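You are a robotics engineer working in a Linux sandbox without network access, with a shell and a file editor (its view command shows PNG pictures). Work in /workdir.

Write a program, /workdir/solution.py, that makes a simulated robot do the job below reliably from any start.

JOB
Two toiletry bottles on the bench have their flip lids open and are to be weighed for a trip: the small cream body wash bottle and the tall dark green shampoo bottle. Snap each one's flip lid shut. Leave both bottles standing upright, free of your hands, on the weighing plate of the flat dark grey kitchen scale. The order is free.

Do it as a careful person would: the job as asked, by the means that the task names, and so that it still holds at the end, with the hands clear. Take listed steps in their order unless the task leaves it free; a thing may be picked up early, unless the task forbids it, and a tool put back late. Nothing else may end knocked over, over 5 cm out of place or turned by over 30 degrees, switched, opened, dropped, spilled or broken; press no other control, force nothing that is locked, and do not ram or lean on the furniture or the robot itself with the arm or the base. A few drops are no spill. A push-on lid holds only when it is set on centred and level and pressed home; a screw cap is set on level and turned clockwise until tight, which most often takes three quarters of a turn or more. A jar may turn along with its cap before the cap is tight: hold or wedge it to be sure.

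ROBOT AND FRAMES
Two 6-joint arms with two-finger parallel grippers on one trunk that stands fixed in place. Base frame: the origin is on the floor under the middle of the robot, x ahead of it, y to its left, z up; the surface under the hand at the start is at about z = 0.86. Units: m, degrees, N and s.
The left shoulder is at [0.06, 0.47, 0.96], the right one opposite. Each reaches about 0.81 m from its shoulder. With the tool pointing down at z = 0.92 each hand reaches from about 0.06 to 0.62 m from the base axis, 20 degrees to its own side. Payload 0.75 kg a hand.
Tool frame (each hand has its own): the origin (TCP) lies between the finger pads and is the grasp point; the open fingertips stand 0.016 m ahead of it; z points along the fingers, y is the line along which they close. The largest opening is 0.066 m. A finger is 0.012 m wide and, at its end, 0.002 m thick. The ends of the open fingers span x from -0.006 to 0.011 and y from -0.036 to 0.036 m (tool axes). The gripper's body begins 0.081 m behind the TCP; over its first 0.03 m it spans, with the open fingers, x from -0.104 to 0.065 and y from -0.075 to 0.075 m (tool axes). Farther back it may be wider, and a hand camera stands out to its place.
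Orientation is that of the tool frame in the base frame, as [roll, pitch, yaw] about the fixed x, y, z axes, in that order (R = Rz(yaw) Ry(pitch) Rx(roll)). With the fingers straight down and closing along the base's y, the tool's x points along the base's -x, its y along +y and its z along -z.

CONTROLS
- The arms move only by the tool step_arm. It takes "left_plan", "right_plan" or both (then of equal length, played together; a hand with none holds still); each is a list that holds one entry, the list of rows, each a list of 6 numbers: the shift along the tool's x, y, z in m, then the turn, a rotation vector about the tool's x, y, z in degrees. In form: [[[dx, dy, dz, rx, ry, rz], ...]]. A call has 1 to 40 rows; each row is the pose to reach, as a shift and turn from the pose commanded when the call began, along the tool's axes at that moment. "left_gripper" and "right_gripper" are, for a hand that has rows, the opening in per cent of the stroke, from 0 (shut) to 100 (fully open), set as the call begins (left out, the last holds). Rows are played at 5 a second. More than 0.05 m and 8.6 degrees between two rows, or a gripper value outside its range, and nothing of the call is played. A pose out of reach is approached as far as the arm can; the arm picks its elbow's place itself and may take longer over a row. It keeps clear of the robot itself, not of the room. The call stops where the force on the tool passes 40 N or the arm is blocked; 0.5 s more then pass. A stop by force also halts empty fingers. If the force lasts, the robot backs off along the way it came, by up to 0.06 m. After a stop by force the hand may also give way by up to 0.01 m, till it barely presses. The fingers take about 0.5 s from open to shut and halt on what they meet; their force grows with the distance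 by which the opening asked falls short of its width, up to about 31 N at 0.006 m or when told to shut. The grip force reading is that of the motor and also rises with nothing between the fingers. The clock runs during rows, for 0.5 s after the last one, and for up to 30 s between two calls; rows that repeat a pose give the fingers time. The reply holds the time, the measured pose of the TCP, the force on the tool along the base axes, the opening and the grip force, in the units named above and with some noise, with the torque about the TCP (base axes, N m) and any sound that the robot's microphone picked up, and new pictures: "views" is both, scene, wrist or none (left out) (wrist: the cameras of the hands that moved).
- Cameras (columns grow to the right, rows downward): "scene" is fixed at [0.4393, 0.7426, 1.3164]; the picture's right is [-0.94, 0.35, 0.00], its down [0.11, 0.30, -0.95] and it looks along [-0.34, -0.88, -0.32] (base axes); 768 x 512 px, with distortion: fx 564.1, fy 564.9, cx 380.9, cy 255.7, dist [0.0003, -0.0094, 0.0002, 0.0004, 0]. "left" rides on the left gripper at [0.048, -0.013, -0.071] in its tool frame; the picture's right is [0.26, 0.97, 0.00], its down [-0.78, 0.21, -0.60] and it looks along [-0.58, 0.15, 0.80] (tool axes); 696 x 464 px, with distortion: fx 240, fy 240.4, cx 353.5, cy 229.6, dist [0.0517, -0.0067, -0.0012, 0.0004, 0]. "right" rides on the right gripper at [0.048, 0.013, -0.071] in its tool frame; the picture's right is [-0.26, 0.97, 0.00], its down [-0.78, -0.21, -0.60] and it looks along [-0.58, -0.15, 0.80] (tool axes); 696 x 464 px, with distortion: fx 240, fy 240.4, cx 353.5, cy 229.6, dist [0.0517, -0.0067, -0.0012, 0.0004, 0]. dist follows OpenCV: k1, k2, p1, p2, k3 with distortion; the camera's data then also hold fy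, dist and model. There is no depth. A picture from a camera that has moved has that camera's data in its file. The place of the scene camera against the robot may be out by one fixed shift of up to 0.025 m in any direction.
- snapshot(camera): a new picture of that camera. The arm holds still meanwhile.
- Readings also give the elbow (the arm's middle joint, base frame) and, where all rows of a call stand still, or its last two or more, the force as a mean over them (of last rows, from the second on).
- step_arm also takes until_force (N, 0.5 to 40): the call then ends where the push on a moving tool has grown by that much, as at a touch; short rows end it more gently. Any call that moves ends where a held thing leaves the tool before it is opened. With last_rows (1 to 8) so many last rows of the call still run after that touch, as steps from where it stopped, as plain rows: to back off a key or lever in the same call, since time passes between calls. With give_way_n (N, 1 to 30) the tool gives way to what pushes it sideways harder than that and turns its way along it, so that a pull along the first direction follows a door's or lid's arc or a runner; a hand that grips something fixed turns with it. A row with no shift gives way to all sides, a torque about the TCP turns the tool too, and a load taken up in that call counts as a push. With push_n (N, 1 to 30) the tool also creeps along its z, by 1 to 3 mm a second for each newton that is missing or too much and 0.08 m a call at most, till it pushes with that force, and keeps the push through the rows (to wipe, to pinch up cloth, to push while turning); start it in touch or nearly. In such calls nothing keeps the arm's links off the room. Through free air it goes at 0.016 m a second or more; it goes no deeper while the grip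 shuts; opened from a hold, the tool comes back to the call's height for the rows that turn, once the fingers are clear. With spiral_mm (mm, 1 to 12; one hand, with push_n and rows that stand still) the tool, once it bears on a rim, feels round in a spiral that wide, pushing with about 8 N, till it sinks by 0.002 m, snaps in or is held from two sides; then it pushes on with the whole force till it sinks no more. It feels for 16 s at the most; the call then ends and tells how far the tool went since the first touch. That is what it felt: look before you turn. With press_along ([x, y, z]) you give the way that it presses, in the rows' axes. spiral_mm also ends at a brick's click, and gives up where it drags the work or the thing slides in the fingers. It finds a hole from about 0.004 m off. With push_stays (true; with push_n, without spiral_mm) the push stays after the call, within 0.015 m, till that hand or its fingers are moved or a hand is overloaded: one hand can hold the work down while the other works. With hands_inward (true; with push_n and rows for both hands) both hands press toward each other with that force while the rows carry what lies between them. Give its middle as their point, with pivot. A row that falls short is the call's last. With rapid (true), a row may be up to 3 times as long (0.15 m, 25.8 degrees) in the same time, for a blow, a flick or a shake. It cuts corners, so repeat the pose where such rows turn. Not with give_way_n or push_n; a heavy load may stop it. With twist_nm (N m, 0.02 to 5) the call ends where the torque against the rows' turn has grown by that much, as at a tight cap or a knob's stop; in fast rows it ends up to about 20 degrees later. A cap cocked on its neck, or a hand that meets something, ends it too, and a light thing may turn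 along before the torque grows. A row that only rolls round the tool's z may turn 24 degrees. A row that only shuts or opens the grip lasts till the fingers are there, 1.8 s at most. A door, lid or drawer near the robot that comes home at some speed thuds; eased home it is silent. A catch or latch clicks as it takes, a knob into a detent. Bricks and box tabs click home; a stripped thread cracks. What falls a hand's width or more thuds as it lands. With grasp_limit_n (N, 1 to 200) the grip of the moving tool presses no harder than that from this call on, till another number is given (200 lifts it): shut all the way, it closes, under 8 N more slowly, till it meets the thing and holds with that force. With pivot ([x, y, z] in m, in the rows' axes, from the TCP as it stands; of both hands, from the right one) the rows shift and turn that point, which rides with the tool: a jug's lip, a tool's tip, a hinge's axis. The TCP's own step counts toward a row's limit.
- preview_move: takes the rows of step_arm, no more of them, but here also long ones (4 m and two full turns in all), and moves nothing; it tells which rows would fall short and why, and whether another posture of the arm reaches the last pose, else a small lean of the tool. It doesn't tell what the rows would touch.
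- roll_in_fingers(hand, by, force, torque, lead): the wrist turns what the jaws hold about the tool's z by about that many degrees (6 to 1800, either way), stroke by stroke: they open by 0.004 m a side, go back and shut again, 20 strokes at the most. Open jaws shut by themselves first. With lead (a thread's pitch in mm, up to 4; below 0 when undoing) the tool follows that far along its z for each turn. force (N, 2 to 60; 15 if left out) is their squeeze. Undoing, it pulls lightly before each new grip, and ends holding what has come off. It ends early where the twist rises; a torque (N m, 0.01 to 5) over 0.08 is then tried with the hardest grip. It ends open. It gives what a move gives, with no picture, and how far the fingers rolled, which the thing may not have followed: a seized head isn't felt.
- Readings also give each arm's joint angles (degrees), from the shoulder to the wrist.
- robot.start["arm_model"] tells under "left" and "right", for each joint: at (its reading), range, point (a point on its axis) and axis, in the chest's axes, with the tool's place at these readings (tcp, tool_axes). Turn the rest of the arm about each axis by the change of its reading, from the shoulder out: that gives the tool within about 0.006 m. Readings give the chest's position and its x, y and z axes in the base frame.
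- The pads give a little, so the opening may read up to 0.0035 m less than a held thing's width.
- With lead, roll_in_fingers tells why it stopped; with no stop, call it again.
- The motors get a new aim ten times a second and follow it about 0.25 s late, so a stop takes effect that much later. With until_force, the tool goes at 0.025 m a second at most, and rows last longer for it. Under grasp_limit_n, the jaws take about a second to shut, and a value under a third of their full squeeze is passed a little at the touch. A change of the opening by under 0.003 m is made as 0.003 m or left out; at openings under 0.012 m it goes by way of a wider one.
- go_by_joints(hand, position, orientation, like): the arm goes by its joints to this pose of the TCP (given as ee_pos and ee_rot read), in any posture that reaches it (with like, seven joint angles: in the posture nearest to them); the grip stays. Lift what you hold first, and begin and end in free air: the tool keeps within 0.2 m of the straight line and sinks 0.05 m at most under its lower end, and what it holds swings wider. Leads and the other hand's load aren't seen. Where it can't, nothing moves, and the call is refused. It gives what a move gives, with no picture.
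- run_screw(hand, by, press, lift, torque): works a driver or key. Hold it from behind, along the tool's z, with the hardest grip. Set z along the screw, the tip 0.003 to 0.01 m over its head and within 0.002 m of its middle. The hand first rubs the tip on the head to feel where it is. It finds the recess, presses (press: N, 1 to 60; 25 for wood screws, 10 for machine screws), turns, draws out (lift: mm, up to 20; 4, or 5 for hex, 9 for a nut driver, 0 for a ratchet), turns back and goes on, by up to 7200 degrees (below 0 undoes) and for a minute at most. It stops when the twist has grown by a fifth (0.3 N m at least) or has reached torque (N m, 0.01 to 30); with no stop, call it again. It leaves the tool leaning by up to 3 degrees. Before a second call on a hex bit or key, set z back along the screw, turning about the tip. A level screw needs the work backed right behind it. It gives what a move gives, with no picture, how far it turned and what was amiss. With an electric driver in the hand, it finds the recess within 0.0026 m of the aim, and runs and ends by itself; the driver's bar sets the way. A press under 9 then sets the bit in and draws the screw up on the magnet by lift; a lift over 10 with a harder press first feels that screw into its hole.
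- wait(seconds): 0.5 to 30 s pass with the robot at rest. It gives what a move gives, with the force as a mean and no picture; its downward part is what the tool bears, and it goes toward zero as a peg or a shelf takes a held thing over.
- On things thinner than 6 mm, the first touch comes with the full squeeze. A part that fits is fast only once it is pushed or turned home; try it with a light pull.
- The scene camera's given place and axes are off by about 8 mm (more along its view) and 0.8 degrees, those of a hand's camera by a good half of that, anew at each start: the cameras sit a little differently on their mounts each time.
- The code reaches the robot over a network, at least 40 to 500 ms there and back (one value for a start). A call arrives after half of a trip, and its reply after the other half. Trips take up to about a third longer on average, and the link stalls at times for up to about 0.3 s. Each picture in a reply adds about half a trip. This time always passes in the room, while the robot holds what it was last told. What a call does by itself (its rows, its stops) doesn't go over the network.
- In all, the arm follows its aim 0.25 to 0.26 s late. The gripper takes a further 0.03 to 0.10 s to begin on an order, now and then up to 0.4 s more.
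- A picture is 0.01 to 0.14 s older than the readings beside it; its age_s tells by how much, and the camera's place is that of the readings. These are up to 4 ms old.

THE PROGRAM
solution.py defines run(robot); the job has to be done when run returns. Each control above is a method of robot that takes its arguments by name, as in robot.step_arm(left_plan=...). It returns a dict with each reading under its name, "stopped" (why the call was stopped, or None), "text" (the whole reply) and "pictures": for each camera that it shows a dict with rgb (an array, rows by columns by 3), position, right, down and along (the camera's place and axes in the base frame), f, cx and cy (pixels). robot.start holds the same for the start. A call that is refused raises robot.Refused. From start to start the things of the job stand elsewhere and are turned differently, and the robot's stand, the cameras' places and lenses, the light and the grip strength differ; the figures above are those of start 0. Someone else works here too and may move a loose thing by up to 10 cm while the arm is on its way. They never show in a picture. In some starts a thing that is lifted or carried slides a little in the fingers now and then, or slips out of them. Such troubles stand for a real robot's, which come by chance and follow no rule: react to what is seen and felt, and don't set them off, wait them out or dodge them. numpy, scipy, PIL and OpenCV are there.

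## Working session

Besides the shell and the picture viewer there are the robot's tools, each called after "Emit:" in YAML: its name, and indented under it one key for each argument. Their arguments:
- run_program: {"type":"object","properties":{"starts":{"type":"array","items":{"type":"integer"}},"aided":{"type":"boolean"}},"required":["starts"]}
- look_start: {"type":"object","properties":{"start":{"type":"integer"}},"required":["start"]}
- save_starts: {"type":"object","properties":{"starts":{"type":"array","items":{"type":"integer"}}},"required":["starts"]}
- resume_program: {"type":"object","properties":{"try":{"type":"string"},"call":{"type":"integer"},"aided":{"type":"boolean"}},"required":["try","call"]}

Start 0 reads:
clock: 0.0
left_ee_pos: [0.2667, 0.2334, 1.1956]
left_ee_rot: [179.6, -0.3, 179.9]
left_ft_force: [0.3, -0.8, 0.8]
left_ft_torque: [-0.04, -0.02, 0.0]
left_width: 0.066
left_gripper_force: 0.1
left_joint angles: [48.8, -2.4, 0.0, 66.0, 0.0, 116.9, 48.7]
left_elbow: [0.091, 0.4339, 1.262]
right_ee_pos: [0.3005, -0.4704, 1.1587]
right_ee_rot: [-179.9, -0.3, -179.9]
right_ft_force: [-0.4, -0.4, -0.9]
right_ft_torque: [0.01, -0.03, 0.01]
right_width: 0.066
right_gripper_force: 0.0
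right_joint angles: [0.0, -19.3, 0.0, 90.7, -0.1, 108.9, -0.2]
right_elbow: [0.017, -0.47, 1.2631]
chest position: [0.0001, -0.0001, 0.9599]
chest axes: [[1.0, 0.0, 0.0], [0.0, 1.0, 0.0], [0.0, 0.0, 1.0]]
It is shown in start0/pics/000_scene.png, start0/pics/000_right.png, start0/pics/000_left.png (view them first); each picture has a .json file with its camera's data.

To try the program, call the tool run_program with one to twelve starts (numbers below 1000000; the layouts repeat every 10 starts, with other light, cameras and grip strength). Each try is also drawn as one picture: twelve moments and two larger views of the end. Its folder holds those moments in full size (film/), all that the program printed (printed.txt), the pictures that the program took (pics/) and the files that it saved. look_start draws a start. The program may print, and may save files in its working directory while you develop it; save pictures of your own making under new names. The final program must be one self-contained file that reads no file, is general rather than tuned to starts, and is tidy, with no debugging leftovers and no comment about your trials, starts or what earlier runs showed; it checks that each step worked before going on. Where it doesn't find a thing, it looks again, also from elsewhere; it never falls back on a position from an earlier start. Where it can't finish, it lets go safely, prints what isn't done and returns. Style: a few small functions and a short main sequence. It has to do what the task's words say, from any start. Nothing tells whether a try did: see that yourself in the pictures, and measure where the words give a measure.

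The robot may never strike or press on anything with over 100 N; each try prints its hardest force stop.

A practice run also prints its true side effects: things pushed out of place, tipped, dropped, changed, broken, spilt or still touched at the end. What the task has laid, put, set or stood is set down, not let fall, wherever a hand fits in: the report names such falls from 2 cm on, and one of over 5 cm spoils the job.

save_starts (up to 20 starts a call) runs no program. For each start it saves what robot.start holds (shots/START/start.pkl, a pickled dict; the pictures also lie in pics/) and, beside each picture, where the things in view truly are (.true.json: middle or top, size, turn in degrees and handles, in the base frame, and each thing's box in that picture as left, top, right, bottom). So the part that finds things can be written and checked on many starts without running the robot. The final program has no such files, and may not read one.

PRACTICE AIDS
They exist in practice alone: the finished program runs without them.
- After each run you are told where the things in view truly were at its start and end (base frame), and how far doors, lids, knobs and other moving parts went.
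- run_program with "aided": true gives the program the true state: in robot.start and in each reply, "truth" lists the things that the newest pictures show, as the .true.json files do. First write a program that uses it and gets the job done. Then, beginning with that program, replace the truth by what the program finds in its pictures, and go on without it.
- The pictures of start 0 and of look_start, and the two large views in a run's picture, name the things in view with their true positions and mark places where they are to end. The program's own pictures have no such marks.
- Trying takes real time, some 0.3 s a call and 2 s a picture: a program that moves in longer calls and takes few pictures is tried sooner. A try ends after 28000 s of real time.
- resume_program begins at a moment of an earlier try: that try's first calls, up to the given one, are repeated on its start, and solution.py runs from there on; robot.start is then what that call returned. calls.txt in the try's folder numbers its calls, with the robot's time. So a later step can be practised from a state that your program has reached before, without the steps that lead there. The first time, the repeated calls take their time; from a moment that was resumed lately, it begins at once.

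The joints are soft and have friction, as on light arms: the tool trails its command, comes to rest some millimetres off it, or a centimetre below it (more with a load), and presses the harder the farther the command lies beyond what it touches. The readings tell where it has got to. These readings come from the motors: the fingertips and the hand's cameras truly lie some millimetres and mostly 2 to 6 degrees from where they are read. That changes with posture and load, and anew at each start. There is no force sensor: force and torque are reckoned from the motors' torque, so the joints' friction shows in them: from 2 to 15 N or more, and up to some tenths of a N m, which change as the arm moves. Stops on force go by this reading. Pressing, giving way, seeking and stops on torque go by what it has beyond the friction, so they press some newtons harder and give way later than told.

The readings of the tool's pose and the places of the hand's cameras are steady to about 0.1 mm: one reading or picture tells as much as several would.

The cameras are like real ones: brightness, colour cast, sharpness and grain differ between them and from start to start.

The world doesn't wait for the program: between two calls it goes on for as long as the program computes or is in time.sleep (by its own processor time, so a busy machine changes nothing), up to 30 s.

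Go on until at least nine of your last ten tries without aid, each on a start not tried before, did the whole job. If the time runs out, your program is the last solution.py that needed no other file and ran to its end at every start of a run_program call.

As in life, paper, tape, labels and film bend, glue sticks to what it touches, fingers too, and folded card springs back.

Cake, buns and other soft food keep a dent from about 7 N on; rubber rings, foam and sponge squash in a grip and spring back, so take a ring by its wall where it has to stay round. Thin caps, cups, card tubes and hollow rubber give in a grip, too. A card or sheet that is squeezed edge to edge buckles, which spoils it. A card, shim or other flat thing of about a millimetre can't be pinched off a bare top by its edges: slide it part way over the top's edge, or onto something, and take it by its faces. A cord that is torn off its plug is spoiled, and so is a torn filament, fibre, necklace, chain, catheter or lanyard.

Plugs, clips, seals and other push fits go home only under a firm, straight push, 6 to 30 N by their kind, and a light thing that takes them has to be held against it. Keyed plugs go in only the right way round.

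```bash
cd /workdir; ls -laR . | head -50; cat start0/pics/*.json; nproc; python3 --version; python3 -c "import cv2, scipy, numpy; print(cv2.__version__, scipy.__version__, numpy.__version__)"
```

```text
.:
total 16
drwxr-xr-x  4 agent agent 4096 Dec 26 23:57 .
drwxr-xr-x 22 root  root  4096 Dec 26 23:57 ..
drwxr-xr-x  2 agent agent 4096 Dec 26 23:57 pics
drwxr-xr-x  3 agent agent 4096 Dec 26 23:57 start0

./pics:
total 8
drwxr-xr-x 2 agent agent 4096 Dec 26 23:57 .
drwxr-xr-x 4 agent agent 4096 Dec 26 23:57 ..

./start0:
total 12
drwxr-xr-x 3 agent agent 4096 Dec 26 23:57 .
drwxr-xr-x 4 agent agent 4096 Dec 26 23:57 ..
drwxr-xr-x 2 agent agent 4096 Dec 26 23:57 pics

./start0/pics:
total 1440
drwxr-xr-x 2 agent agent   4096 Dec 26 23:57 .
drwxr-xr-x 3 agent agent   4096 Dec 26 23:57 ..
-rw-r--r-- 1 agent agent    277 Jan  1  1970 000_left.json
-rw-r--r-- 1 agent agent 501029 Jan  1  1970 000_left.png
-rw-r--r-- 1 agent agent    279 Jan  1  1970 000_right.json
-rw-r--r-- 1 agent agent 386431 Jan  1  1970 000_right.png
-rw-r--r-- 1 agent agent    274 Jan  1  1970 000_scene.json
-rw-r--r-- 1 agent agent 557189 Jan  1  1970 000_scene.png
{"position": [0.2185, 0.2205, 1.2665], "right": [-0.2546, 0.9671, 0.0097], "down": [0.7796, 0.1992, 0.5938], "along": [0.5722, 0.1588, -0.8046], "f": 240.0, "cx": 353.5, "cy": 229.6, "fy": 240.4, "dist": [0.0517, -0.0067, -0.0012, 0.0004, 0], "model": "radial", "age_s": 0.036}{"position": [0.2539, -0.4562, 1.2299], "right": [0.2546, 0.967, -0.0006], "down": [0.7792, -0.2048, 0.5925], "along": [0.5728, -0.1513, -0.8057], "f": 240.0, "cx": 353.5, "cy": 229.6, "fy": 240.4, "dist": [0.0517, -0.0067, -0.0012, 0.0004, 0], "model": "radial", "age_s": 0.019}{"position": [0.4393, 0.7426, 1.3164], "right": [-0.935, 0.3546, 0.0], "down": [0.1147, 0.3025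, -0.9462], "along": [-0.3356, -0.8847, -0.3235], "f": 564.1, "cx": 380.9, "cy": 255.7, "fy": 564.9, "dist": [0.0003, -0.0094, 0.0002, 0.0004, 0], "model": "radial", "age_s": 0.06}2
Python 3.13.15
4.12.0 1.16.1 2.3.5
```

View /workdir/start0/pics/000_scene.png

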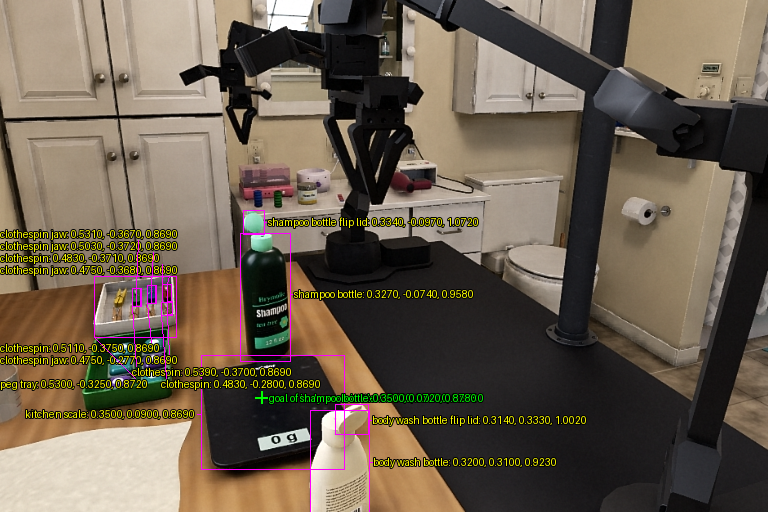

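View /workdir/start0/pics/000_right.png

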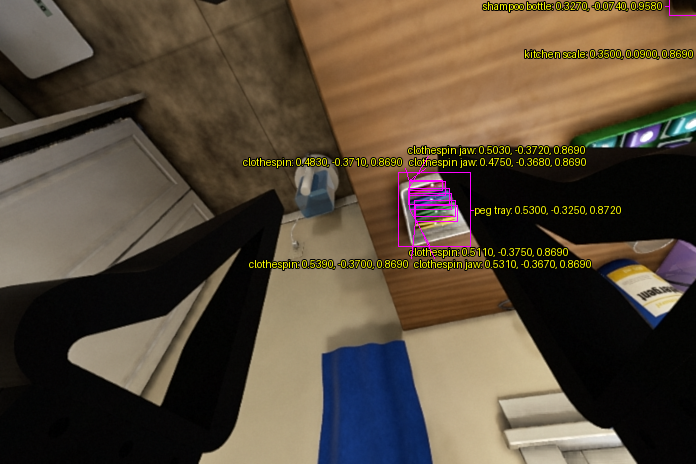

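View /workdir/start0/pics/000_left.png

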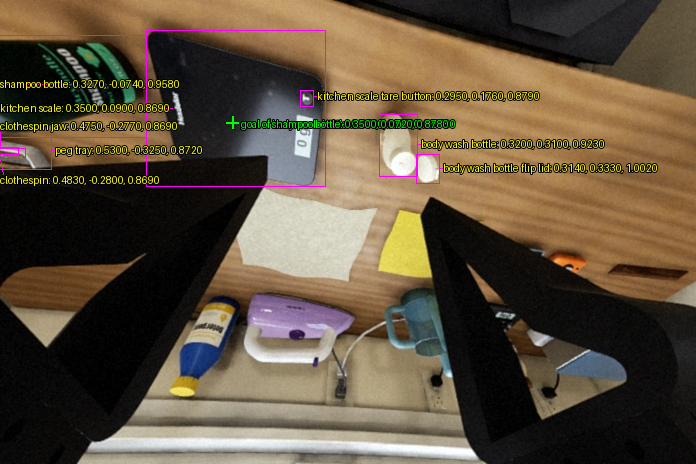

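Emit:
save_starts:
  starts: [0,1,2,3,4,5,6,7,8,9,10,11,12,13,14,15,16,17,18,19]

```text
shots/0: start.pkl, pics/000_scene.true.json, pics/000_right.true.json, pics/000_left.true.json
shots/1: start.pkl, pics/000_scene.true.json, pics/000_right.true.json, pics/000_left.true.json
shots/2: start.pkl, pics/000_scene.true.json, pics/000_right.true.json, pics/000_left.true.json
shots/3: start.pkl, pics/000_scene.true.json, pics/000_right.true.json, pics/000_left.true.json
shots/4: start.pkl, pics/000_scene.true.json, pics/000_right.true.json, pics/000_left.true.json
shots/5: start.pkl, pics/000_scene.true.json, pics/000_right.true.json, pics/000_left.true.json
shots/6: start.pkl, pics/000_scene.true.json, pics/000_right.true.json, pics/000_left.true.json
shots/7: start.pkl, pics/000_scene.true.json, pics/000_right.true.json, pics/000_left.true.json
shots/8: start.pkl, pics/000_scene.true.json, pics/000_right.true.json, pics/000_left.true.json
shots/9: start.pkl, pics/000_scene.true.json, pics/000_right.true.json, pics/000_left.true.json
shots/10: start.pkl, pics/000_scene.true.json, pics/000_right.true.json, pics/000_left.true.json
shots/11: start.pkl, pics/000_scene.true.json, pics/000_right.true.json, pics/000_left.true.json
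shots/12: start.pkl, pics/000_scene.true.json, pics/000_right.true.json, pics/000_left.true.json
shots/13: start.pkl, pics/000_scene.true.json, pics/000_right.true.json, pics/000_left.true.json
shots/14: start.pkl, pics/000_scene.true.json, pics/000_right.true.json, pics/000_left.true.json
shots/15: start.pkl, pics/000_scene.true.json, pics/000_right.true.json, pics/000_left.true.json
shots/16: start.pkl, pics/000_scene.true.json, pics/000_right.true.json, pics/000_left.true.json
shots/17: start.pkl, pics/000_scene.true.json, pics/000_right.true.json, pics/000_left.true.json
shots/18: start.pkl, pics/000_scene.true.json, pics/000_right.true.json, pics/000_left.true.json
shots/19: start.pkl, pics/000_scene.true.json, pics/000_right.true.json, pics/000_left.true.json
```

```bash
cd /workdir; ls -R shots/0; python3 -c "
import pickle, json, pprint
s=pickle.load(open('shots/0/start.pkl','rb'))
for k,v in s.items():
    if k=='pictures':
        for c,p in v.items(): print(c,{a:(b if a!='rgb' else b.shape) for a,b in p.items()})
    else: print(k, ':', v)
print(open('shots/0/pics/000_scene.true.json').read())
print(open('shots/0/pics/000_left.true.json').read())
"
```

```text
shots/0:
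pics
start.pkl

shots/0/pics:
000_left.json
000_left.png
000_left.true.json
000_right.json
000_right.png
000_right.true.json
000_scene.json
000_scene.png
000_scene.true.json
stopped : None
text : clock: 0.0
left_ee_pos: [0.2667, 0.2334, 1.1956]
left_ee_rot: [179.6, -0.3, 179.9]
left_ft_force: [0.3, -0.8, 0.8]
left_ft_torque: [-0.04, -0.02, 0.0]
left_width: 0.066
left_gripper_force: 0.1
left_joint angles: [48.8, -2.4, 0.0, 66.0, 0.0, 116.9, 48.7]
left_elbow: [0.091, 0.4339, 1.262]
right_ee_pos: [0.3005, -0.4704, 1.1587]
right_ee_rot: [-179.9, -0.3, -179.9]
right_ft_force: [-0.4, -0.4, -0.9]
right_ft_torque: [0.01, -0.03, 0.01]
right_width: 0.066
right_gripper_force: 0.0
right_joint angles: [0.0, -19.3, 0.0, 90.7, -0.1, 108.9, -0.2]
right_elbow: [0.017, -0.47, 1.2631]
chest position: [0.0001, -0.0001, 0.9599]
chest axes: [[1.0, 0.0, 0.0], [0.0, 1.0, 0.0], [0.0, 0.0, 1.0]]
clock : 0.0
left_ee_pos : [0.2667, 0.2334, 1.1956]
left_ee_rot : [179.6, -0.3, 179.9]
left_ft_force : [0.3, -0.8, 0.8]
left_ft_torque : [-0.04, -0.02, 0.0]
left_width : 0.066
left_gripper_force : 0.1
left_joint angles : [48.8, -2.4, 0.0, 66.0, 0.0, 116.9, 48.7]
left_elbow : [0.091, 0.4339, 1.262]
right_ee_pos : [0.3005, -0.4704, 1.1587]
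right_ee_rot : [-179.9, -0.3, -179.9]
right_ft_force : [-0.4, -0.4, -0.9]
right_ft_torque : [0.01, -0.03, 0.01]
right_width : 0.066
right_gripper_force : 0.0
right_joint angles : [0.0, -19.3, 0.0, 90.7, -0.1, 108.9, -0.2]
right_elbow : [0.017, -0.47, 1.2631]
chest position : [0.0001, -0.0001, 0.9599]
chest axes : [[1.0, 0.0, 0.0], [0.0, 1.0, 0.0], [0.0, 0.0, 1.0]]
scene {'position': array([0.4393, 0.7426, 1.3164]), 'right': array([-0.935 ,  0.3546,  0.    ]), 'down': array([ 0.1147,  0.3025, -0.9462]), 'along': array([-0.3356, -0.8847, -0.3235]), 'f': 564.1, 'cx': 380.9, 'cy': 255.7, 'fy': 564.9, 'dist': array([ 0.0003, -0.0094,  0.0002,  0.0004,  0.    ]), 'model': 'radial', 'age_s': 0.06, 'rgb': (512, 768, 3)}
right {'position': array([ 0.2539, -0.4562,  1.2299]), 'right': array([ 2.546e-01,  9.670e-01, -6.000e-04]), 'down': array([ 0.7792, -0.2048,  0.5925]), 'along': array([ 0.5728, -0.1513, -0.8057]), 'f': 240.0, 'cx': 353.5, 'cy': 229.6, 'fy': 240.4, 'dist': array([ 0.0517, -0.0067, -0.0012,  0.0004,  0.    ]), 'model': 'radial', 'age_s': 0.019, 'rgb': (464, 696, 3)}
left {'position': array([0.2185, 0.2205, 1.2665]), 'right': array([-0.2546,  0.9671,  0.0097]), 'down': array([0.7796, 0.1992, 0.5938]), 'along': array([ 0.5722,  0.1588, -0.8046]), 'f': 240.0, 'cx': 353.5, 'cy': 229.6, 'fy': 240.4, 'dist': array([ 0.0517, -0.0067, -0.0012,  0.0004,  0.    ]), 'model': 'radial', 'age_s': 0.036, 'rgb': (464, 696, 3)}
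arm_model : {'left': {'at': [48.82, -2.35, 0.0, 66.0, 0.03, 116.88, 48.7], 'range': [[-175.0, 175.0], [-104.0, 70.0], [0.0, 0.0], [2.0, 178.0], [-175.0, 175.0], [-105.0, 126.0], [-175.0, 175.0]], 'point': [[0.06, 0.47, -0.048], [0.06, 0.47, 0.0], [0.06, 0.47, 0.0], [0.0911, 0.4345, 0.3022], [0.2091, 0.2996, 0.391], [0.2681, 0.2322, 0.4354], [0.2674, 0.2329, 0.3306]], 'axis': [[0.0, 0.0, -1.0], [0.7527, 0.6584, 0.0], [0.0, 0.0, 0.0], [0.7527, 0.6584, 0.0], [-0.59, 0.6744, -0.4439], [0.7528, 0.6582, -0.0005], [0.0064, -0.0066, 1.0]], 'slides': [False, False, False, False, False, False, False], 'tcp': [0.2668, 0.2335, 0.2356], 'tool_axes': [[-1.0, 0.0015, 0.0057], [0.0016, 1.0, 0.0066], [-0.0056, 0.0066, -1.0]]}, 'right': {'at': [-0.04, -19.3, 0.0, 90.74, -0.08, 108.89, -0.19], 'range': [[-175.0, 175.0], [-104.0, 70.0], [0.0, 0.0], [2.0, 178.0], [-175.0, 175.0], [-105.0, 126.0], [-175.0, 175.0]], 'point': [[0.06, -0.47, -0.0481], [0.06, -0.47, 0.0], [0.06, -0.47, 0.0], [0.0171, -0.47, 0.3028], [0.2067, -0.4701, 0.3665], [0.3015, -0.4702, 0.3983], [0.3009, -0.4703, 0.2936]], 'axis': [[0.0, 0.0, 1.0], [0.0007, 1.0, 0.0], [0.0, 0.0, 0.0], [0.0007, 1.0, 0.0], [0.948, -0.0007, 0.3183], [0.0011, 1.0, -0.0013], [-0.0057, -0.0013, -1.0]], 'slides': [False, False, False, False, False, False, False], 'tcp': [0.3004, -0.4704, 0.1986], 'tool_axes': [[-1.0, -0.0014, 0.0049], [-0.0014, 1.0, -0.0013], [-0.0049, -0.0013, -1.0]]}}
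{"time_s": 0.0, "things": [{"name": "body wash bottle flip lid", "centre": [0.314, 0.333, 1.002], "handles": [[0.312, 0.34, 1.017]], "moves": "turns", "axis": [-0.97, -0.25, 0.0], "pivot": [0.316, 0.325, 0.988], "now": 110.0, "shut_open": [0.0, 150.0], "box": [335, 404, 368, 434]}, {"name": "body wash bottle", "centre": [0.32, 0.31, 0.923], "size": [0.06, 0.037, 0.127], "yaw": 15.0, "tilt": 0, "foot_top_z": [0.86, 0.987], "box": [310, 410, 369, 518]}, {"name": "kitchen scale pan", "top": [0.35, 0.072, 0.878], "size": [0.146, 0.14], "yaw": 180.0}, {"name": "shampoo bottle flip lid", "centre": [0.334, -0.097, 1.072], "handles": [[0.337, -0.104, 1.087]], "moves": "turns", "axis": [0.95, 0.31, 0.0], "pivot": [0.332, -0.089, 1.058], "now": 110.0, "shut_open": [0.0, 150.0], "box": [243, 210, 264, 234]}, {"name": "shampoo bottle", "centre": [0.327, -0.074, 0.958], "size": [0.068, 0.051, 0.197], "yaw": -162.0, "tilt": 0, "foot_top_z": [0.86, 1.057], "box": [240, 233, 290, 361]}, {"name": "kitchen scale tare button", "centre": [0.295, 0.176, 0.879], "handles": [[0.295, 0.176, 0.881]], "moves": "slides", "axis": [0.0, 0.0, -1.0], "now": -0.0, "shut_open": [0.0, 0.002]}, {"name": "clothespin jaw", "centre": [0.475, -0.368, 0.869], "handles": [[0.474, -0.402, 0.869]], "moves": "turns", "axis": [-0.04, 0.0, 1.0], "pivot": [0.479, -0.371, 0.869], "now": -0.0, "shut_open": [0.0, 14.0], "box": [167, 284, 171, 302]}, {"name": "clothespin", "centre": [0.483, -0.371, 0.869], "size": [0.074, 0.006, 0.01], "yaw": -89.0, "tilt": 2, "foot_top_z": [0.864, 0.874], "box": [162, 284, 171, 302]}, {"name": "kitchen scale", "centre": [0.35, 0.09, 0.869], "size": [0.17, 0.22, 0.018], "yaw": 180.0, "tilt": 0, "foot_top_z": [0.86, 0.878], "box": [201, 355, 344, 469]}, {"name": "clothespin jaw", "centre":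 [0.503, -0.372, 0.869], "handles": [[0.502, -0.406, 0.869]], "moves": "turns", "axis": [-0.04, 0.0, 1.0], "pivot": [0.507, -0.376, 0.869], "now": -0.0, "shut_open": [0.0, 14.0], "box": [151, 285, 156, 303]}, {"name": "clothespin", "centre": [0.511, -0.375, 0.869], "size": [0.074, 0.006, 0.01], "yaw": -88.0, "tilt": 2, "foot_top_z": [0.864, 0.874], "box": [147, 285, 155, 303]}, {"name": "clothespin jaw", "centre": [0.531, -0.367, 0.869], "handles": [[0.531, -0.4, 0.869]], "moves": "turns", "axis": [-0.04, 0.0, 1.0], "pivot": [0.535, -0.37, 0.869], "now": -0.0, "shut_open": [0.0, 14.0], "box": [136, 288, 141, 306]}, {"name": "clothespin jaw", "centre": [0.475, -0.277, 0.869], "handles": [[0.475, -0.311, 0.869]], "moves": "turns", "axis": [-0.04, 0.0, 1.0], "pivot": [0.479, -0.28, 0.869], "now": -0.0, "shut_open": [0.0, 14.0], "box": [167, 301, 172, 314]}, {"name": "clothespin", "centre": [0.539, -0.37, 0.869], "size": [0.074, 0.006, 0.01], "yaw": -87.0, "tilt": 2, "foot_top_z": [0.864, 0.874], "box": [132, 288, 140, 306]}, {"name": "clothespin", "centre": [0.483, -0.28, 0.869], "size": [0.074, 0.006, 0.01], "yaw": -86.0, "tilt": 2, "foot_top_z": [0.864, 0.874], "box": [161, 302, 172, 315]}, {"name": "peg tray", "centre": [0.53, -0.325, 0.872], "size": [0.2, 0.13, 0.025], "yaw": -90.0, "tilt": 0, "foot_top_z": [0.86, 0.885], "box": [94, 276, 176, 337]}]}
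{"time_s": 0.0, "things": [{"name": "body wash bottle flip lid", "centre": [0.314, 0.333, 1.002], "handles": [[0.312, 0.34, 1.017]], "moves": "turns", "axis": [-0.97, -0.25, 0.0], "pivot": [0.316, 0.325, 0.988], "now": 110.0, "shut_open": [0.0, 150.0], "box": [416, 154, 439, 183]}, {"name": "body wash bottle", "centre": [0.32, 0.31, 0.923], "size": [0.06, 0.037, 0.127], "yaw": 15.0, "tilt": 0, "foot_top_z": [0.86, 0.987], "box": [379, 114, 417, 176]}, {"name": "kitchen scale pan", "top": [0.35, 0.072, 0.878], "size": [0.146, 0.14], "yaw": 180.0}, {"name": "shampoo bottle flip lid", "centre": [0.334, -0.097, 1.072], "handles": [[0.337, -0.104, 1.087]], "moves": "turns", "axis": [0.95, 0.31, 0.0], "pivot": [0.332, -0.089, 1.058], "now": 110.0, "shut_open": [0.0, 150.0]}, {"name": "shampoo bottle", "centre": [0.327, -0.074, 0.958], "size": [0.068, 0.051, 0.197], "yaw": -162.0, "tilt": 0, "foot_top_z": [0.86, 1.057], "box": [-22, 35, 146, 137]}, {"name": "kitchen scale tare button", "centre": [0.295, 0.176, 0.879], "handles": [[0.295, 0.176, 0.881]], "moves": "slides", "axis": [0.0, 0.0, -1.0], "now": -0.0, "shut_open": [0.0, 0.002], "box": [300, 90, 313, 106]}, {"name": "clothespin jaw", "centre": [0.475, -0.368, 0.869], "handles": [[0.474, -0.402, 0.869]], "moves": "turns", "axis": [-0.04, 0.0, 1.0], "pivot": [0.479, -0.371, 0.869], "now": -0.0, "shut_open": [0.0, 14.0]}, {"name": "clothespin", "centre": [0.483, -0.371, 0.869], "size": [0.074, 0.006, 0.01], "yaw": -89.0, "tilt": 2, "foot_top_z": [0.864, 0.874]}, {"name": "kitchen scale", "centre": [0.35, 0.09, 0.869], "size": [0.17, 0.22, 0.018], "yaw": 180.0, "tilt": 0, "foot_top_z": [0.86, 0.878], "box": [146, 30, 325, 186]}, {"name": "clothespin jaw", "centre": [0.503, -0.372, 0.869], "handles": [[0.502, -0.406, 0.869]],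 "moves": "turns", "axis": [-0.04, 0.0, 1.0], "pivot": [0.507, -0.376, 0.869], "now": -0.0, "shut_open": [0.0, 14.0]}, {"name": "clothespin", "centre": [0.511, -0.375, 0.869], "size": [0.074, 0.006, 0.01], "yaw": -88.0, "tilt": 2, "foot_top_z": [0.864, 0.874]}, {"name": "clothespin jaw", "centre": [0.531, -0.367, 0.869], "handles": [[0.531, -0.4, 0.869]], "moves": "turns", "axis": [-0.04, 0.0, 1.0], "pivot": [0.535, -0.37, 0.869], "now": -0.0, "shut_open": [0.0, 14.0]}, {"name": "clothespin jaw", "centre": [0.475, -0.277, 0.869], "handles": [[0.475, -0.311, 0.869]], "moves": "turns", "axis": [-0.04, 0.0, 1.0], "pivot": [0.479, -0.28, 0.869], "now": -0.0, "shut_open": [0.0, 14.0], "box": [-19, 147, 18, 154]}, {"name": "clothespin", "centre": [0.539, -0.37, 0.869], "size": [0.074, 0.006, 0.01], "yaw": -87.0, "tilt": 2, "foot_top_z": [0.864, 0.874]}, {"name": "clothespin", "centre": [0.483, -0.28, 0.869], "size": [0.074, 0.006, 0.01], "yaw": -86.0, "tilt": 2, "foot_top_z": [0.864, 0.874], "box": [-19, 148, 25, 159]}, {"name": "peg tray", "centre": [0.53, -0.325, 0.872], "size": [0.2, 0.13, 0.025], "yaw": -90.0, "tilt": 0, "foot_top_z": [0.86, 0.885], "box": [-19, 137, 51, 169]}]}
```

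```bash
cd /workdir; mkdir -p dev; cat > dev/summ.py <<'E'
import pickle, json, sys
import numpy as np
for i in map(int,sys.argv[1:]):
    s=pickle.load(open(f'shots/{i}/start.pkl','rb'))
    T={}
    for c in ('scene','left','right'):
        for t in json.load(open(f'shots/{i}/pics/000_{c}.true.json'))['things']:
            T.setdefault(t['name'],t)
    print('==',i, 'L',s['left_ee_pos'],'R',s['right_ee_pos'],'cam',s['pictures']['scene']['position'],s['pictures']['scene']['along'],s['pictures']['scene']['f'], s['pictures']['left']['f'], s['chest position'])
    for n in ('body wash bottle','body wash bottle flip lid','shampoo bottle','shampoo bottle flip lid','kitchen scale','kitchen scale pan','kitchen scale tare button'):
        t=T.get(n)
        if t: print('   ',n,{k:v for k,v in t.items() if k not in('name','box','moves','shut_open','tilt')})
    print('   others',sorted(set(T)-{'body wash bottle','body wash bottle flip lid','shampoo bottle','shampoo bottle flip lid','kitchen scale','kitchen scale pan','kitchen scale tare button'}))
E
python3 dev/summ.py 0 1 2 3 4 5 6 7 8 9 10 11 12
python3 -c "
import cv2,numpy as np
for k,r in enumerate([range(0,6),range(6,12),range(12,18)]):
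    ims=[cv2.imread(f'shots/{i}/pics/000_scene.png') for i in r]
    cv2.imwrite(f'dev/sc{k}.png',np.vstack([np.hstack(ims[j:j+2]) for j in range(0,6,2)]))
"
```

```text
== 0 L [0.2667, 0.2334, 1.1956] R [0.3005, -0.4704, 1.1587] cam [0.4393 0.7426 1.3164] [-0.3356 -0.8847 -0.3235] 564.1 240.0 [0.0001, -0.0001, 0.9599]
    body wash bottle {'centre': [0.32, 0.31, 0.923], 'size': [0.06, 0.037, 0.127], 'yaw': 15.0, 'foot_top_z': [0.86, 0.987]}
    body wash bottle flip lid {'centre': [0.314, 0.333, 1.002], 'handles': [[0.312, 0.34, 1.017]], 'axis': [-0.97, -0.25, 0.0], 'pivot': [0.316, 0.325, 0.988], 'now': 110.0}
    shampoo bottle {'centre': [0.327, -0.074, 0.958], 'size': [0.068, 0.051, 0.197], 'yaw': -162.0, 'foot_top_z': [0.86, 1.057]}
    shampoo bottle flip lid {'centre': [0.334, -0.097, 1.072], 'handles': [[0.337, -0.104, 1.087]], 'axis': [0.95, 0.31, 0.0], 'pivot': [0.332, -0.089, 1.058], 'now': 110.0}
    kitchen scale {'centre': [0.35, 0.09, 0.869], 'size': [0.17, 0.22, 0.018], 'yaw': 180.0, 'foot_top_z': [0.86, 0.878]}
    kitchen scale pan {'top': [0.35, 0.072, 0.878], 'size': [0.146, 0.14], 'yaw': 180.0}
    kitchen scale tare button {'centre': [0.295, 0.176, 0.879], 'handles': [[0.295, 0.176, 0.881]], 'axis': [0.0, 0.0, -1.0], 'now': -0.0}
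   others ['clothespin', 'clothespin jaw', 'peg tray']
== 1 L [0.2553, 0.3319, 1.1967] R [0.3003, -0.4706, 1.1584] cam [-0.378   0.5137  1.3898] [ 0.7974 -0.5007 -0.3369] 684.1 240.0 [0.0, -0.0, 0.9601]
    body wash bottle {'centre': [0.331, 0.402, 0.923], 'size': [0.06, 0.037, 0.127], 'yaw': -111.0, 'foot_top_z': [0.86, 0.987]}
    body wash bottle flip lid {'centre': [0.353, 0.393, 1.002], 'handles': [[0.36, 0.391, 1.017]], 'axis': [0.36, 0.93, 0.0], 'pivot': [0.345, 0.396, 0.988], 'now': 110.0}
    shampoo bottle {'centre': [0.365, -0.058, 0.958], 'size': [0.068, 0.051, 0.197], 'yaw': 89.0, 'foot_top_z': [0.86, 1.057]}
    shampoo bottle flip lid {'centre': [0.341, -0.058, 1.072], 'handles': [[0.334, -0.058, 1.087]], 'axis': [-0.01, -1.0, 0.0], 'pivot': [0.35, -0.058, 1.058], 'now': 110.0}
    kitchen scale {'centre': [0.4, 0.14, 0.869], 'size': [0.17, 0.22, 0.018], 'yaw': 180.0, 'foot_top_z': [0.86, 0.878]}
    kitchen scale pan {'top': [0.4, 0.122, 0.878], 'size': [0.146, 0.14], 'yaw': 180.0}
    kitchen scale tare button {'centre': [0.345, 0.226, 0.879], 'handles': [[0.345, 0.226, 0.881]], 'axis': [0.0, 0.0, -1.0], 'now': -0.0}
   others ['clothespin', 'clothespin jaw', 'peg tray']
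== 2 L [0.3117, 0.2791, 1.1957] R [0.3007, -0.4704, 1.1583] cam [-0.3321  0.5049  1.2764] [ 0.7979 -0.5667 -0.2054] 684.1 240.0 [-0.0001, -0.0001, 0.9601]
    body wash bottle {'centre': [0.379, 0.313, 0.923], 'size': [0.06, 0.037, 0.127], 'yaw': -97.0, 'foot_top_z': [0.86, 0.987]}
    body wash bottle flip lid {'centre': [0.403, 0.31, 1.002], 'handles': [[0.41, 0.309, 1.017]], 'axis': [0.13, 0.99, 0.0], 'pivot': [0.394, 0.311, 0.988], 'now': 110.0}
    shampoo bottle {'centre': [0.338, -0.076, 0.958], 'size': [0.068, 0.051, 0.197], 'yaw': -138.0, 'foot_top_z': [0.86, 1.057]}
    shampoo bottle flip lid {'centre': [0.354, -0.094, 1.072], 'handles': [[0.359, -0.099, 1.087]], 'axis': [0.74, 0.67, 0.0], 'pivot': [0.348, -0.087, 1.058], 'now': 110.0}
    kitchen scale {'centre': [0.4, 0.09, 0.869], 'size': [0.17, 0.22, 0.018], 'yaw': 180.0, 'foot_top_z': [0.86, 0.878]}
    kitchen scale pan {'top': [0.4, 0.072, 0.878], 'size': [0.146, 0.14], 'yaw': 180.0}
    kitchen scale tare button {'centre': [0.345, 0.176, 0.879], 'handles': [[0.345, 0.176, 0.881]], 'axis': [0.0, 0.0, -1.0], 'now': -0.0}
   others ['clothespin', 'clothespin jaw', 'peg tray']
== 3 L [0.3, 0.292, 1.196] R [0.3011, -0.4695, 1.1583] cam [ 0.6382 -0.7939  1.4237] [-0.4226  0.8406 -0.3388] 684.1 240.0 [0.0, -0.0001, 0.96]
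    body wash bottle {'centre': [0.413, 0.382, 0.923], 'size': [0.06, 0.037, 0.127], 'yaw': 85.0, 'foot_top_z': [0.86, 0.987]}
    body wash bottle flip lid {'centre': [0.389, 0.384, 1.002], 'handles': [[0.382, 0.385, 1.017]], 'axis': [-0.09, -1.0, 0.0], 'pivot': [0.398, 0.383, 0.988], 'now': 110.0}
    shampoo bottle {'centre': [0.408, -0.108, 0.958], 'size': [0.068, 0.051, 0.197], 'yaw': 112.0, 'foot_top_z': [0.86, 1.057]}
    shampoo bottle flip lid {'centre': [0.386, -0.117, 1.072], 'handles': [[0.379, -0.12, 1.087]], 'axis': [0.37, -0.93, 0.0], 'pivot': [0.394, -0.114, 1.058], 'now': 110.0}
    kitchen scale {'centre': [0.4, 0.19, 0.869], 'size': [0.17, 0.22, 0.018], 'yaw': 180.0, 'foot_top_z': [0.86, 0.878]}
    kitchen scale pan {'top': [0.4, 0.172, 0.878], 'size': [0.146, 0.14], 'yaw': 180.0}
    kitchen scale tare button {'centre': [0.345, 0.276, 0.879], 'handles': [[0.345, 0.276, 0.881]], 'axis': [0.0, 0.0, -1.0], 'now': -0.0}
   others ['clothespin', 'clothespin jaw']
== 4 L [0.2753, 0.2227, 1.196] R [0.3004, -0.4706, 1.1589] cam [0.3972 0.7622 1.3818] [-0.2648 -0.8746 -0.406 ] 540.0 240.0 [0.0002, -0.0, 0.9598]
    body wash bottle {'centre': [0.315, 0.339, 0.923], 'size': [0.06, 0.037, 0.127], 'yaw': -17.0, 'foot_top_z': [0.86, 0.987]}
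    body wash bottle flip lid {'centre': [0.322, 0.362, 1.002], 'handles': [[0.324, 0.369, 1.017]], 'axis': [-0.96, 0.29, 0.0], 'pivot': [0.32, 0.354, 0.988], 'now': 110.0}
    shampoo bottle {'centre': [0.359, -0.166, 0.958], 'size': [0.068, 0.051, 0.197], 'yaw': 10.0, 'foot_top_z': [0.86, 1.057]}
    shampoo bottle flip lid {'centre': [0.355, -0.142, 1.072], 'handles': [[0.354, -0.135, 1.087]], 'axis': [-0.98, -0.17, 0.0], 'pivot': [0.356, -0.151, 1.058], 'now': 110.0}
    kitchen scale {'centre': [0.35, 0.04, 0.869], 'size': [0.17, 0.22, 0.018], 'yaw': 180.0, 'foot_top_z': [0.86, 0.878]}
    kitchen scale pan {'top': [0.35, 0.022, 0.878], 'size': [0.146, 0.14], 'yaw': 180.0}
    kitchen scale tare button {'centre': [0.295, 0.126, 0.879], 'handles': [[0.295, 0.126, 0.881]], 'axis': [0.0, 0.0, -1.0], 'now': -0.0}
   others ['clothespin', 'clothespin jaw']
== 5 L [0.3027, 0.1853, 1.1949] R [0.3006, -0.4699, 1.1586] cam [0.7274 0.6224 1.2653] [-0.5884 -0.7633 -0.2666] 572.0 240.0 [-0.0002, -0.0001, 0.96]
    body wash bottle {'centre': [0.447, 0.256, 0.923], 'size': [0.06, 0.037, 0.127], 'yaw': -79.0, 'foot_top_z': [0.86, 0.987]}
    body wash bottle flip lid {'centre': [0.471, 0.261, 1.002], 'handles': [[0.478, 0.262, 1.017]], 'axis': [-0.19, 0.98, 0.0], 'pivot': [0.462, 0.259, 0.988], 'now': 110.0}
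    shampoo bottle {'centre': [0.321, -0.204, 0.958], 'size': [0.068, 0.051, 0.197], 'yaw': 115.0, 'foot_top_z': [0.86, 1.057]}
    shampoo bottle flip lid {'centre': [0.299, -0.214, 1.072], 'handles': [[0.293, -0.217, 1.087]], 'axis': [0.43, -0.9, 0.0], 'pivot': [0.307, -0.211, 1.058], 'now': 110.0}
    kitchen scale {'centre': [0.4, 0.09, 0.869], 'size': [0.17, 0.22, 0.018], 'yaw': 180.0, 'foot_top_z': [0.86, 0.878]}
    kitchen scale pan {'top': [0.4, 0.072, 0.878], 'size': [0.146, 0.14], 'yaw': 180.0}
    kitchen scale tare button {'centre': [0.345, 0.176, 0.879], 'handles': [[0.345, 0.176, 0.881]], 'axis': [0.0, 0.0, -1.0], 'now': -0.0}
   others ['clothespin', 'clothespin jaw', 'peg tray']
== 6 L [0.258, 0.6544, 1.1881] R [0.2591, -0.1302, 1.1944] cam [0.9518 0.8802 1.4772] [-0.6338 -0.6781 -0.3721] 610.1 240.0 [-0.0002, -0.0001, 0.9601]
    body wash bottle {'centre': [0.527, 0.295, 0.923], 'size': [0.06, 0.037, 0.127], 'yaw': 172.0, 'foot_top_z': [0.86, 0.987]}
    body wash bottle flip lid {'centre': [0.524, 0.271, 1.002], 'handles': [[0.523, 0.264, 1.017]], 'axis': [0.99, -0.13, 0.0], 'pivot': [0.525, 0.279, 0.988], 'now': 110.0}
    shampoo bottle {'centre': [0.595, -0.3, 0.958], 'size': [0.068, 0.051, 0.197], 'yaw': -33.0, 'foot_top_z': [0.86, 1.057]}
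    shampoo bottle flip lid {'centre': [0.608, -0.28, 1.072], 'handles': [[0.612, -0.274, 1.087]], 'axis': [-0.84, 0.54, 0.0], 'pivot': [0.603, -0.287, 1.058], 'now': 110.0}
    kitchen scale pan {'top': [0.55, 0.022, 0.878], 'size': [0.146, 0.14], 'yaw': 180.0}
   others []
== 7 L [0.268, 0.2319, 1.1958] R [0.3004, -0.4703, 1.1585] cam [0.8899 0.5995 1.2417] [-0.7096 -0.6716 -0.2133] 591.6 240.0 [0.0, 0.0002, 0.9599]
    body wash bottle {'centre': [0.443, 0.312, 0.923], 'size': [0.06, 0.037, 0.127], 'yaw': -26.0, 'foot_top_z': [0.86, 0.987]}
    body wash bottle flip lid {'centre': [0.454, 0.334, 1.002], 'handles': [[0.457, 0.34, 1.017]], 'axis': [-0.9, 0.44, 0.0], 'pivot': [0.45, 0.326, 0.988], 'now': 110.0}
    shampoo bottle {'centre': [0.473, -0.06, 0.958], 'size': [0.068, 0.051, 0.197], 'yaw': -2.0, 'foot_top_z': [0.86, 1.057]}
    shampoo bottle flip lid {'centre': [0.474, -0.036, 1.072], 'handles': [[0.474, -0.029, 1.087]], 'axis': [-1.0, 0.03, 0.0], 'pivot': [0.474, -0.045, 1.058], 'now': 110.0}
    kitchen scale {'centre': [0.45, 0.09, 0.869], 'size': [0.17, 0.22, 0.018], 'yaw': 180.0, 'foot_top_z': [0.86, 0.878]}
    kitchen scale pan {'top': [0.45, 0.072, 0.878], 'size': [0.146, 0.14], 'yaw': 180.0}
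    kitchen scale tare button {'centre': [0.395, 0.176, 0.879], 'handles': [[0.395, 0.176, 0.881]], 'axis': [0.0, 0.0, -1.0], 'now': -0.0}
   others ['clothespin', 'clothespin jaw']
== 8 L [0.3012, 0.4698, 1.1917] R [0.2523, -0.1436, 1.1946] cam [0.9709 0.6143 1.4256] [-0.7382 -0.5711 -0.3591] 684.1 240.0 [0.0001, 0.0, 0.96]
    body wash bottle {'centre': [0.469, 0.122, 0.923], 'size': [0.06, 0.037, 0.127], 'yaw': 154.0, 'foot_top_z': [0.86, 0.987]}
    body wash bottle flip lid {'centre': [0.459, 0.1, 1.002], 'handles': [[0.455, 0.093, 1.017]], 'axis': [0.9, -0.43, 0.0], 'pivot': [0.462, 0.108, 0.988], 'now': 110.0}
    shampoo bottle {'centre': [0.467, -0.291, 0.958], 'size': [0.068, 0.051, 0.197], 'yaw': 174.0, 'foot_top_z': [0.86, 1.057]}
    shampoo bottle flip lid {'centre': [0.464, -0.315, 1.072], 'handles': [[0.464, -0.323, 1.087]], 'axis': [0.99, -0.1, 0.0], 'pivot': [0.465, -0.307, 1.058], 'now': 110.0}
    kitchen scale {'centre': [0.5, -0.11, 0.869], 'size': [0.17, 0.22, 0.018], 'yaw': 180.0, 'foot_top_z': [0.86, 0.878]}
    kitchen scale pan {'top': [0.5, -0.128, 0.878], 'size': [0.146, 0.14], 'yaw': 180.0}
    kitchen scale tare button {'centre': [0.445, -0.024, 0.879], 'handles': [[0.445, -0.024, 0.881]], 'axis': [0.0, 0.0, -1.0], 'now': -0.0}
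   others []
== 9 L [0.2555, 0.1377, 1.1945] R [0.3005, -0.4701, 1.1582] cam [0.6174 0.6716 1.4283] [-0.3381 -0.8155 -0.4697] 518.8 240.0 [0.0001, 0.0001, 0.9601]
    body wash bottle {'centre': [0.522, 0.269, 0.923], 'size': [0.06, 0.037, 0.127], 'yaw': 121.0, 'foot_top_z': [0.86, 0.987]}
    body wash bottle flip lid {'centre': [0.501, 0.257, 1.002], 'handles': [[0.495, 0.253, 1.017]], 'axis': [0.52, -0.86, 0.0], 'pivot': [0.509, 0.261, 0.988], 'now': 110.0}
    shampoo bottle {'centre': [0.512, -0.202, 0.958], 'size': [0.068, 0.051, 0.197], 'yaw': -180.0, 'foot_top_z': [0.86, 1.057]}
    shampoo bottle flip lid {'centre': [0.512, -0.226, 1.072], 'handles': [[0.512, -0.233, 1.087]], 'axis': [1.0, 0.01, 0.0], 'pivot': [0.512, -0.218, 1.058], 'now': 110.0}
    kitchen scale {'centre': [0.5, 0.09, 0.869], 'size': [0.17, 0.22, 0.018], 'yaw': 180.0, 'foot_top_z': [0.86, 0.878]}
    kitchen scale pan {'top': [0.5, 0.072, 0.878], 'size': [0.146, 0.14], 'yaw': 180.0}
    kitchen scale tare button {'centre': [0.445, 0.176, 0.879], 'handles': [[0.445, 0.176, 0.881]], 'axis': [0.0, 0.0, -1.0], 'now': -0.0}
   others ['clothespin jaw']
== 10 L [0.283, 0.2137, 1.1955] R [0.3003, -0.4704, 1.1586] cam [0.1994 0.7806 1.2262] [ 0.0572 -0.9713 -0.2308] 636.1 240.0 [-0.0001, -0.0002, 0.96]
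    body wash bottle {'centre': [0.32, 0.31, 0.923], 'size': [0.06, 0.037, 0.127], 'yaw': 15.0, 'foot_top_z': [0.86, 0.987]}
    body wash bottle flip lid {'centre': [0.314, 0.333, 1.002], 'handles': [[0.312, 0.34, 1.017]], 'axis': [-0.97, -0.25, 0.0], 'pivot': [0.316, 0.325, 0.988], 'now': 110.0}
    shampoo bottle {'centre': [0.327, -0.074, 0.958], 'size': [0.068, 0.051, 0.197], 'yaw': -162.0, 'foot_top_z': [0.86, 1.057]}
    shampoo bottle flip lid {'centre': [0.334, -0.097, 1.072], 'handles': [[0.337, -0.104, 1.087]], 'axis': [0.95, 0.31, 0.0], 'pivot': [0.332, -0.089, 1.058], 'now': 110.0}
    kitchen scale {'centre': [0.35, 0.09, 0.869], 'size': [0.17, 0.22, 0.018], 'yaw': 180.0, 'foot_top_z': [0.86, 0.878]}
    kitchen scale pan {'top': [0.35, 0.072, 0.878], 'size': [0.146, 0.14], 'yaw': 180.0}
    kitchen scale tare button {'centre': [0.295, 0.176, 0.879], 'handles': [[0.295, 0.176, 0.881]], 'axis': [0.0, 0.0, -1.0], 'now': -0.0}
   others ['clothespin', 'clothespin jaw', 'peg tray']
== 11 L [0.3038, 0.2884, 1.1959] R [0.3002, -0.4704, 1.1584] cam [ 0.6694 -0.747   1.4357] [-0.4986  0.7969 -0.3412] 684.1 240.0 [0.0001, 0.0, 0.9602]
    body wash bottle {'centre': [0.331, 0.402, 0.923], 'size': [0.06, 0.037, 0.127], 'yaw': -111.0, 'foot_top_z': [0.86, 0.987]}
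    body wash bottle flip lid {'centre': [0.353, 0.393, 1.002], 'handles': [[0.36, 0.391, 1.017]], 'axis': [0.36, 0.93, 0.0], 'pivot': [0.345, 0.396, 0.988], 'now': 110.0}
    shampoo bottle {'centre': [0.365, -0.058, 0.958], 'size': [0.068, 0.051, 0.197], 'yaw': 89.0, 'foot_top_z': [0.86, 1.057]}
    shampoo bottle flip lid {'centre': [0.341, -0.058, 1.072], 'handles': [[0.334, -0.058, 1.087]], 'axis': [-0.01, -1.0, 0.0], 'pivot': [0.35, -0.058, 1.058], 'now': 110.0}
    kitchen scale {'centre': [0.4, 0.14, 0.869], 'size': [0.17, 0.22, 0.018], 'yaw': 180.0, 'foot_top_z': [0.86, 0.878]}
    kitchen scale pan {'top': [0.4, 0.122, 0.878], 'size': [0.146, 0.14], 'yaw': 180.0}
    kitchen scale tare button {'centre': [0.345, 0.226, 0.879], 'handles': [[0.345, 0.226, 0.881]], 'axis': [0.0, 0.0, -1.0], 'now': -0.0}
   others ['clothespin', 'clothespin jaw', 'peg tray']
== 12 L [0.2767, 0.2214, 1.1954] R [0.3007, -0.4704, 1.1584] cam [-0.688   0.5908  1.3869] [ 0.8408 -0.4908 -0.2283] 684.1 240.0 [-0.0, -0.0, 0.96]
    body wash bottle {'centre': [0.379, 0.313, 0.923], 'size': [0.06, 0.037, 0.127], 'yaw': -97.0, 'foot_top_z': [0.86, 0.987]}
    body wash bottle flip lid {'centre': [0.403, 0.31, 1.002], 'handles': [[0.41, 0.309, 1.017]], 'axis': [0.13, 0.99, 0.0], 'pivot': [0.394, 0.311, 0.988], 'now': 110.0}
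    shampoo bottle {'centre': [0.338, -0.076, 0.958], 'size': [0.068, 0.051, 0.197], 'yaw': -138.0, 'foot_top_z': [0.86, 1.057]}
    shampoo bottle flip lid {'centre': [0.354, -0.094, 1.072], 'handles': [[0.359, -0.099, 1.087]], 'axis': [0.74, 0.67, 0.0], 'pivot': [0.348, -0.087, 1.058], 'now': 110.0}
    kitchen scale {'centre': [0.4, 0.09, 0.869], 'size': [0.17, 0.22, 0.018], 'yaw': 180.0, 'foot_top_z': [0.86, 0.878]}
    kitchen scale pan {'top': [0.4, 0.072, 0.878], 'size': [0.146, 0.14], 'yaw': 180.0}
    kitchen scale tare button {'centre': [0.345, 0.176, 0.879], 'handles': [[0.345, 0.176, 0.881]], 'axis': [0.0, 0.0, -1.0], 'now': -0.0}
   others ['clothespin', 'clothespin jaw', 'peg tray']
```

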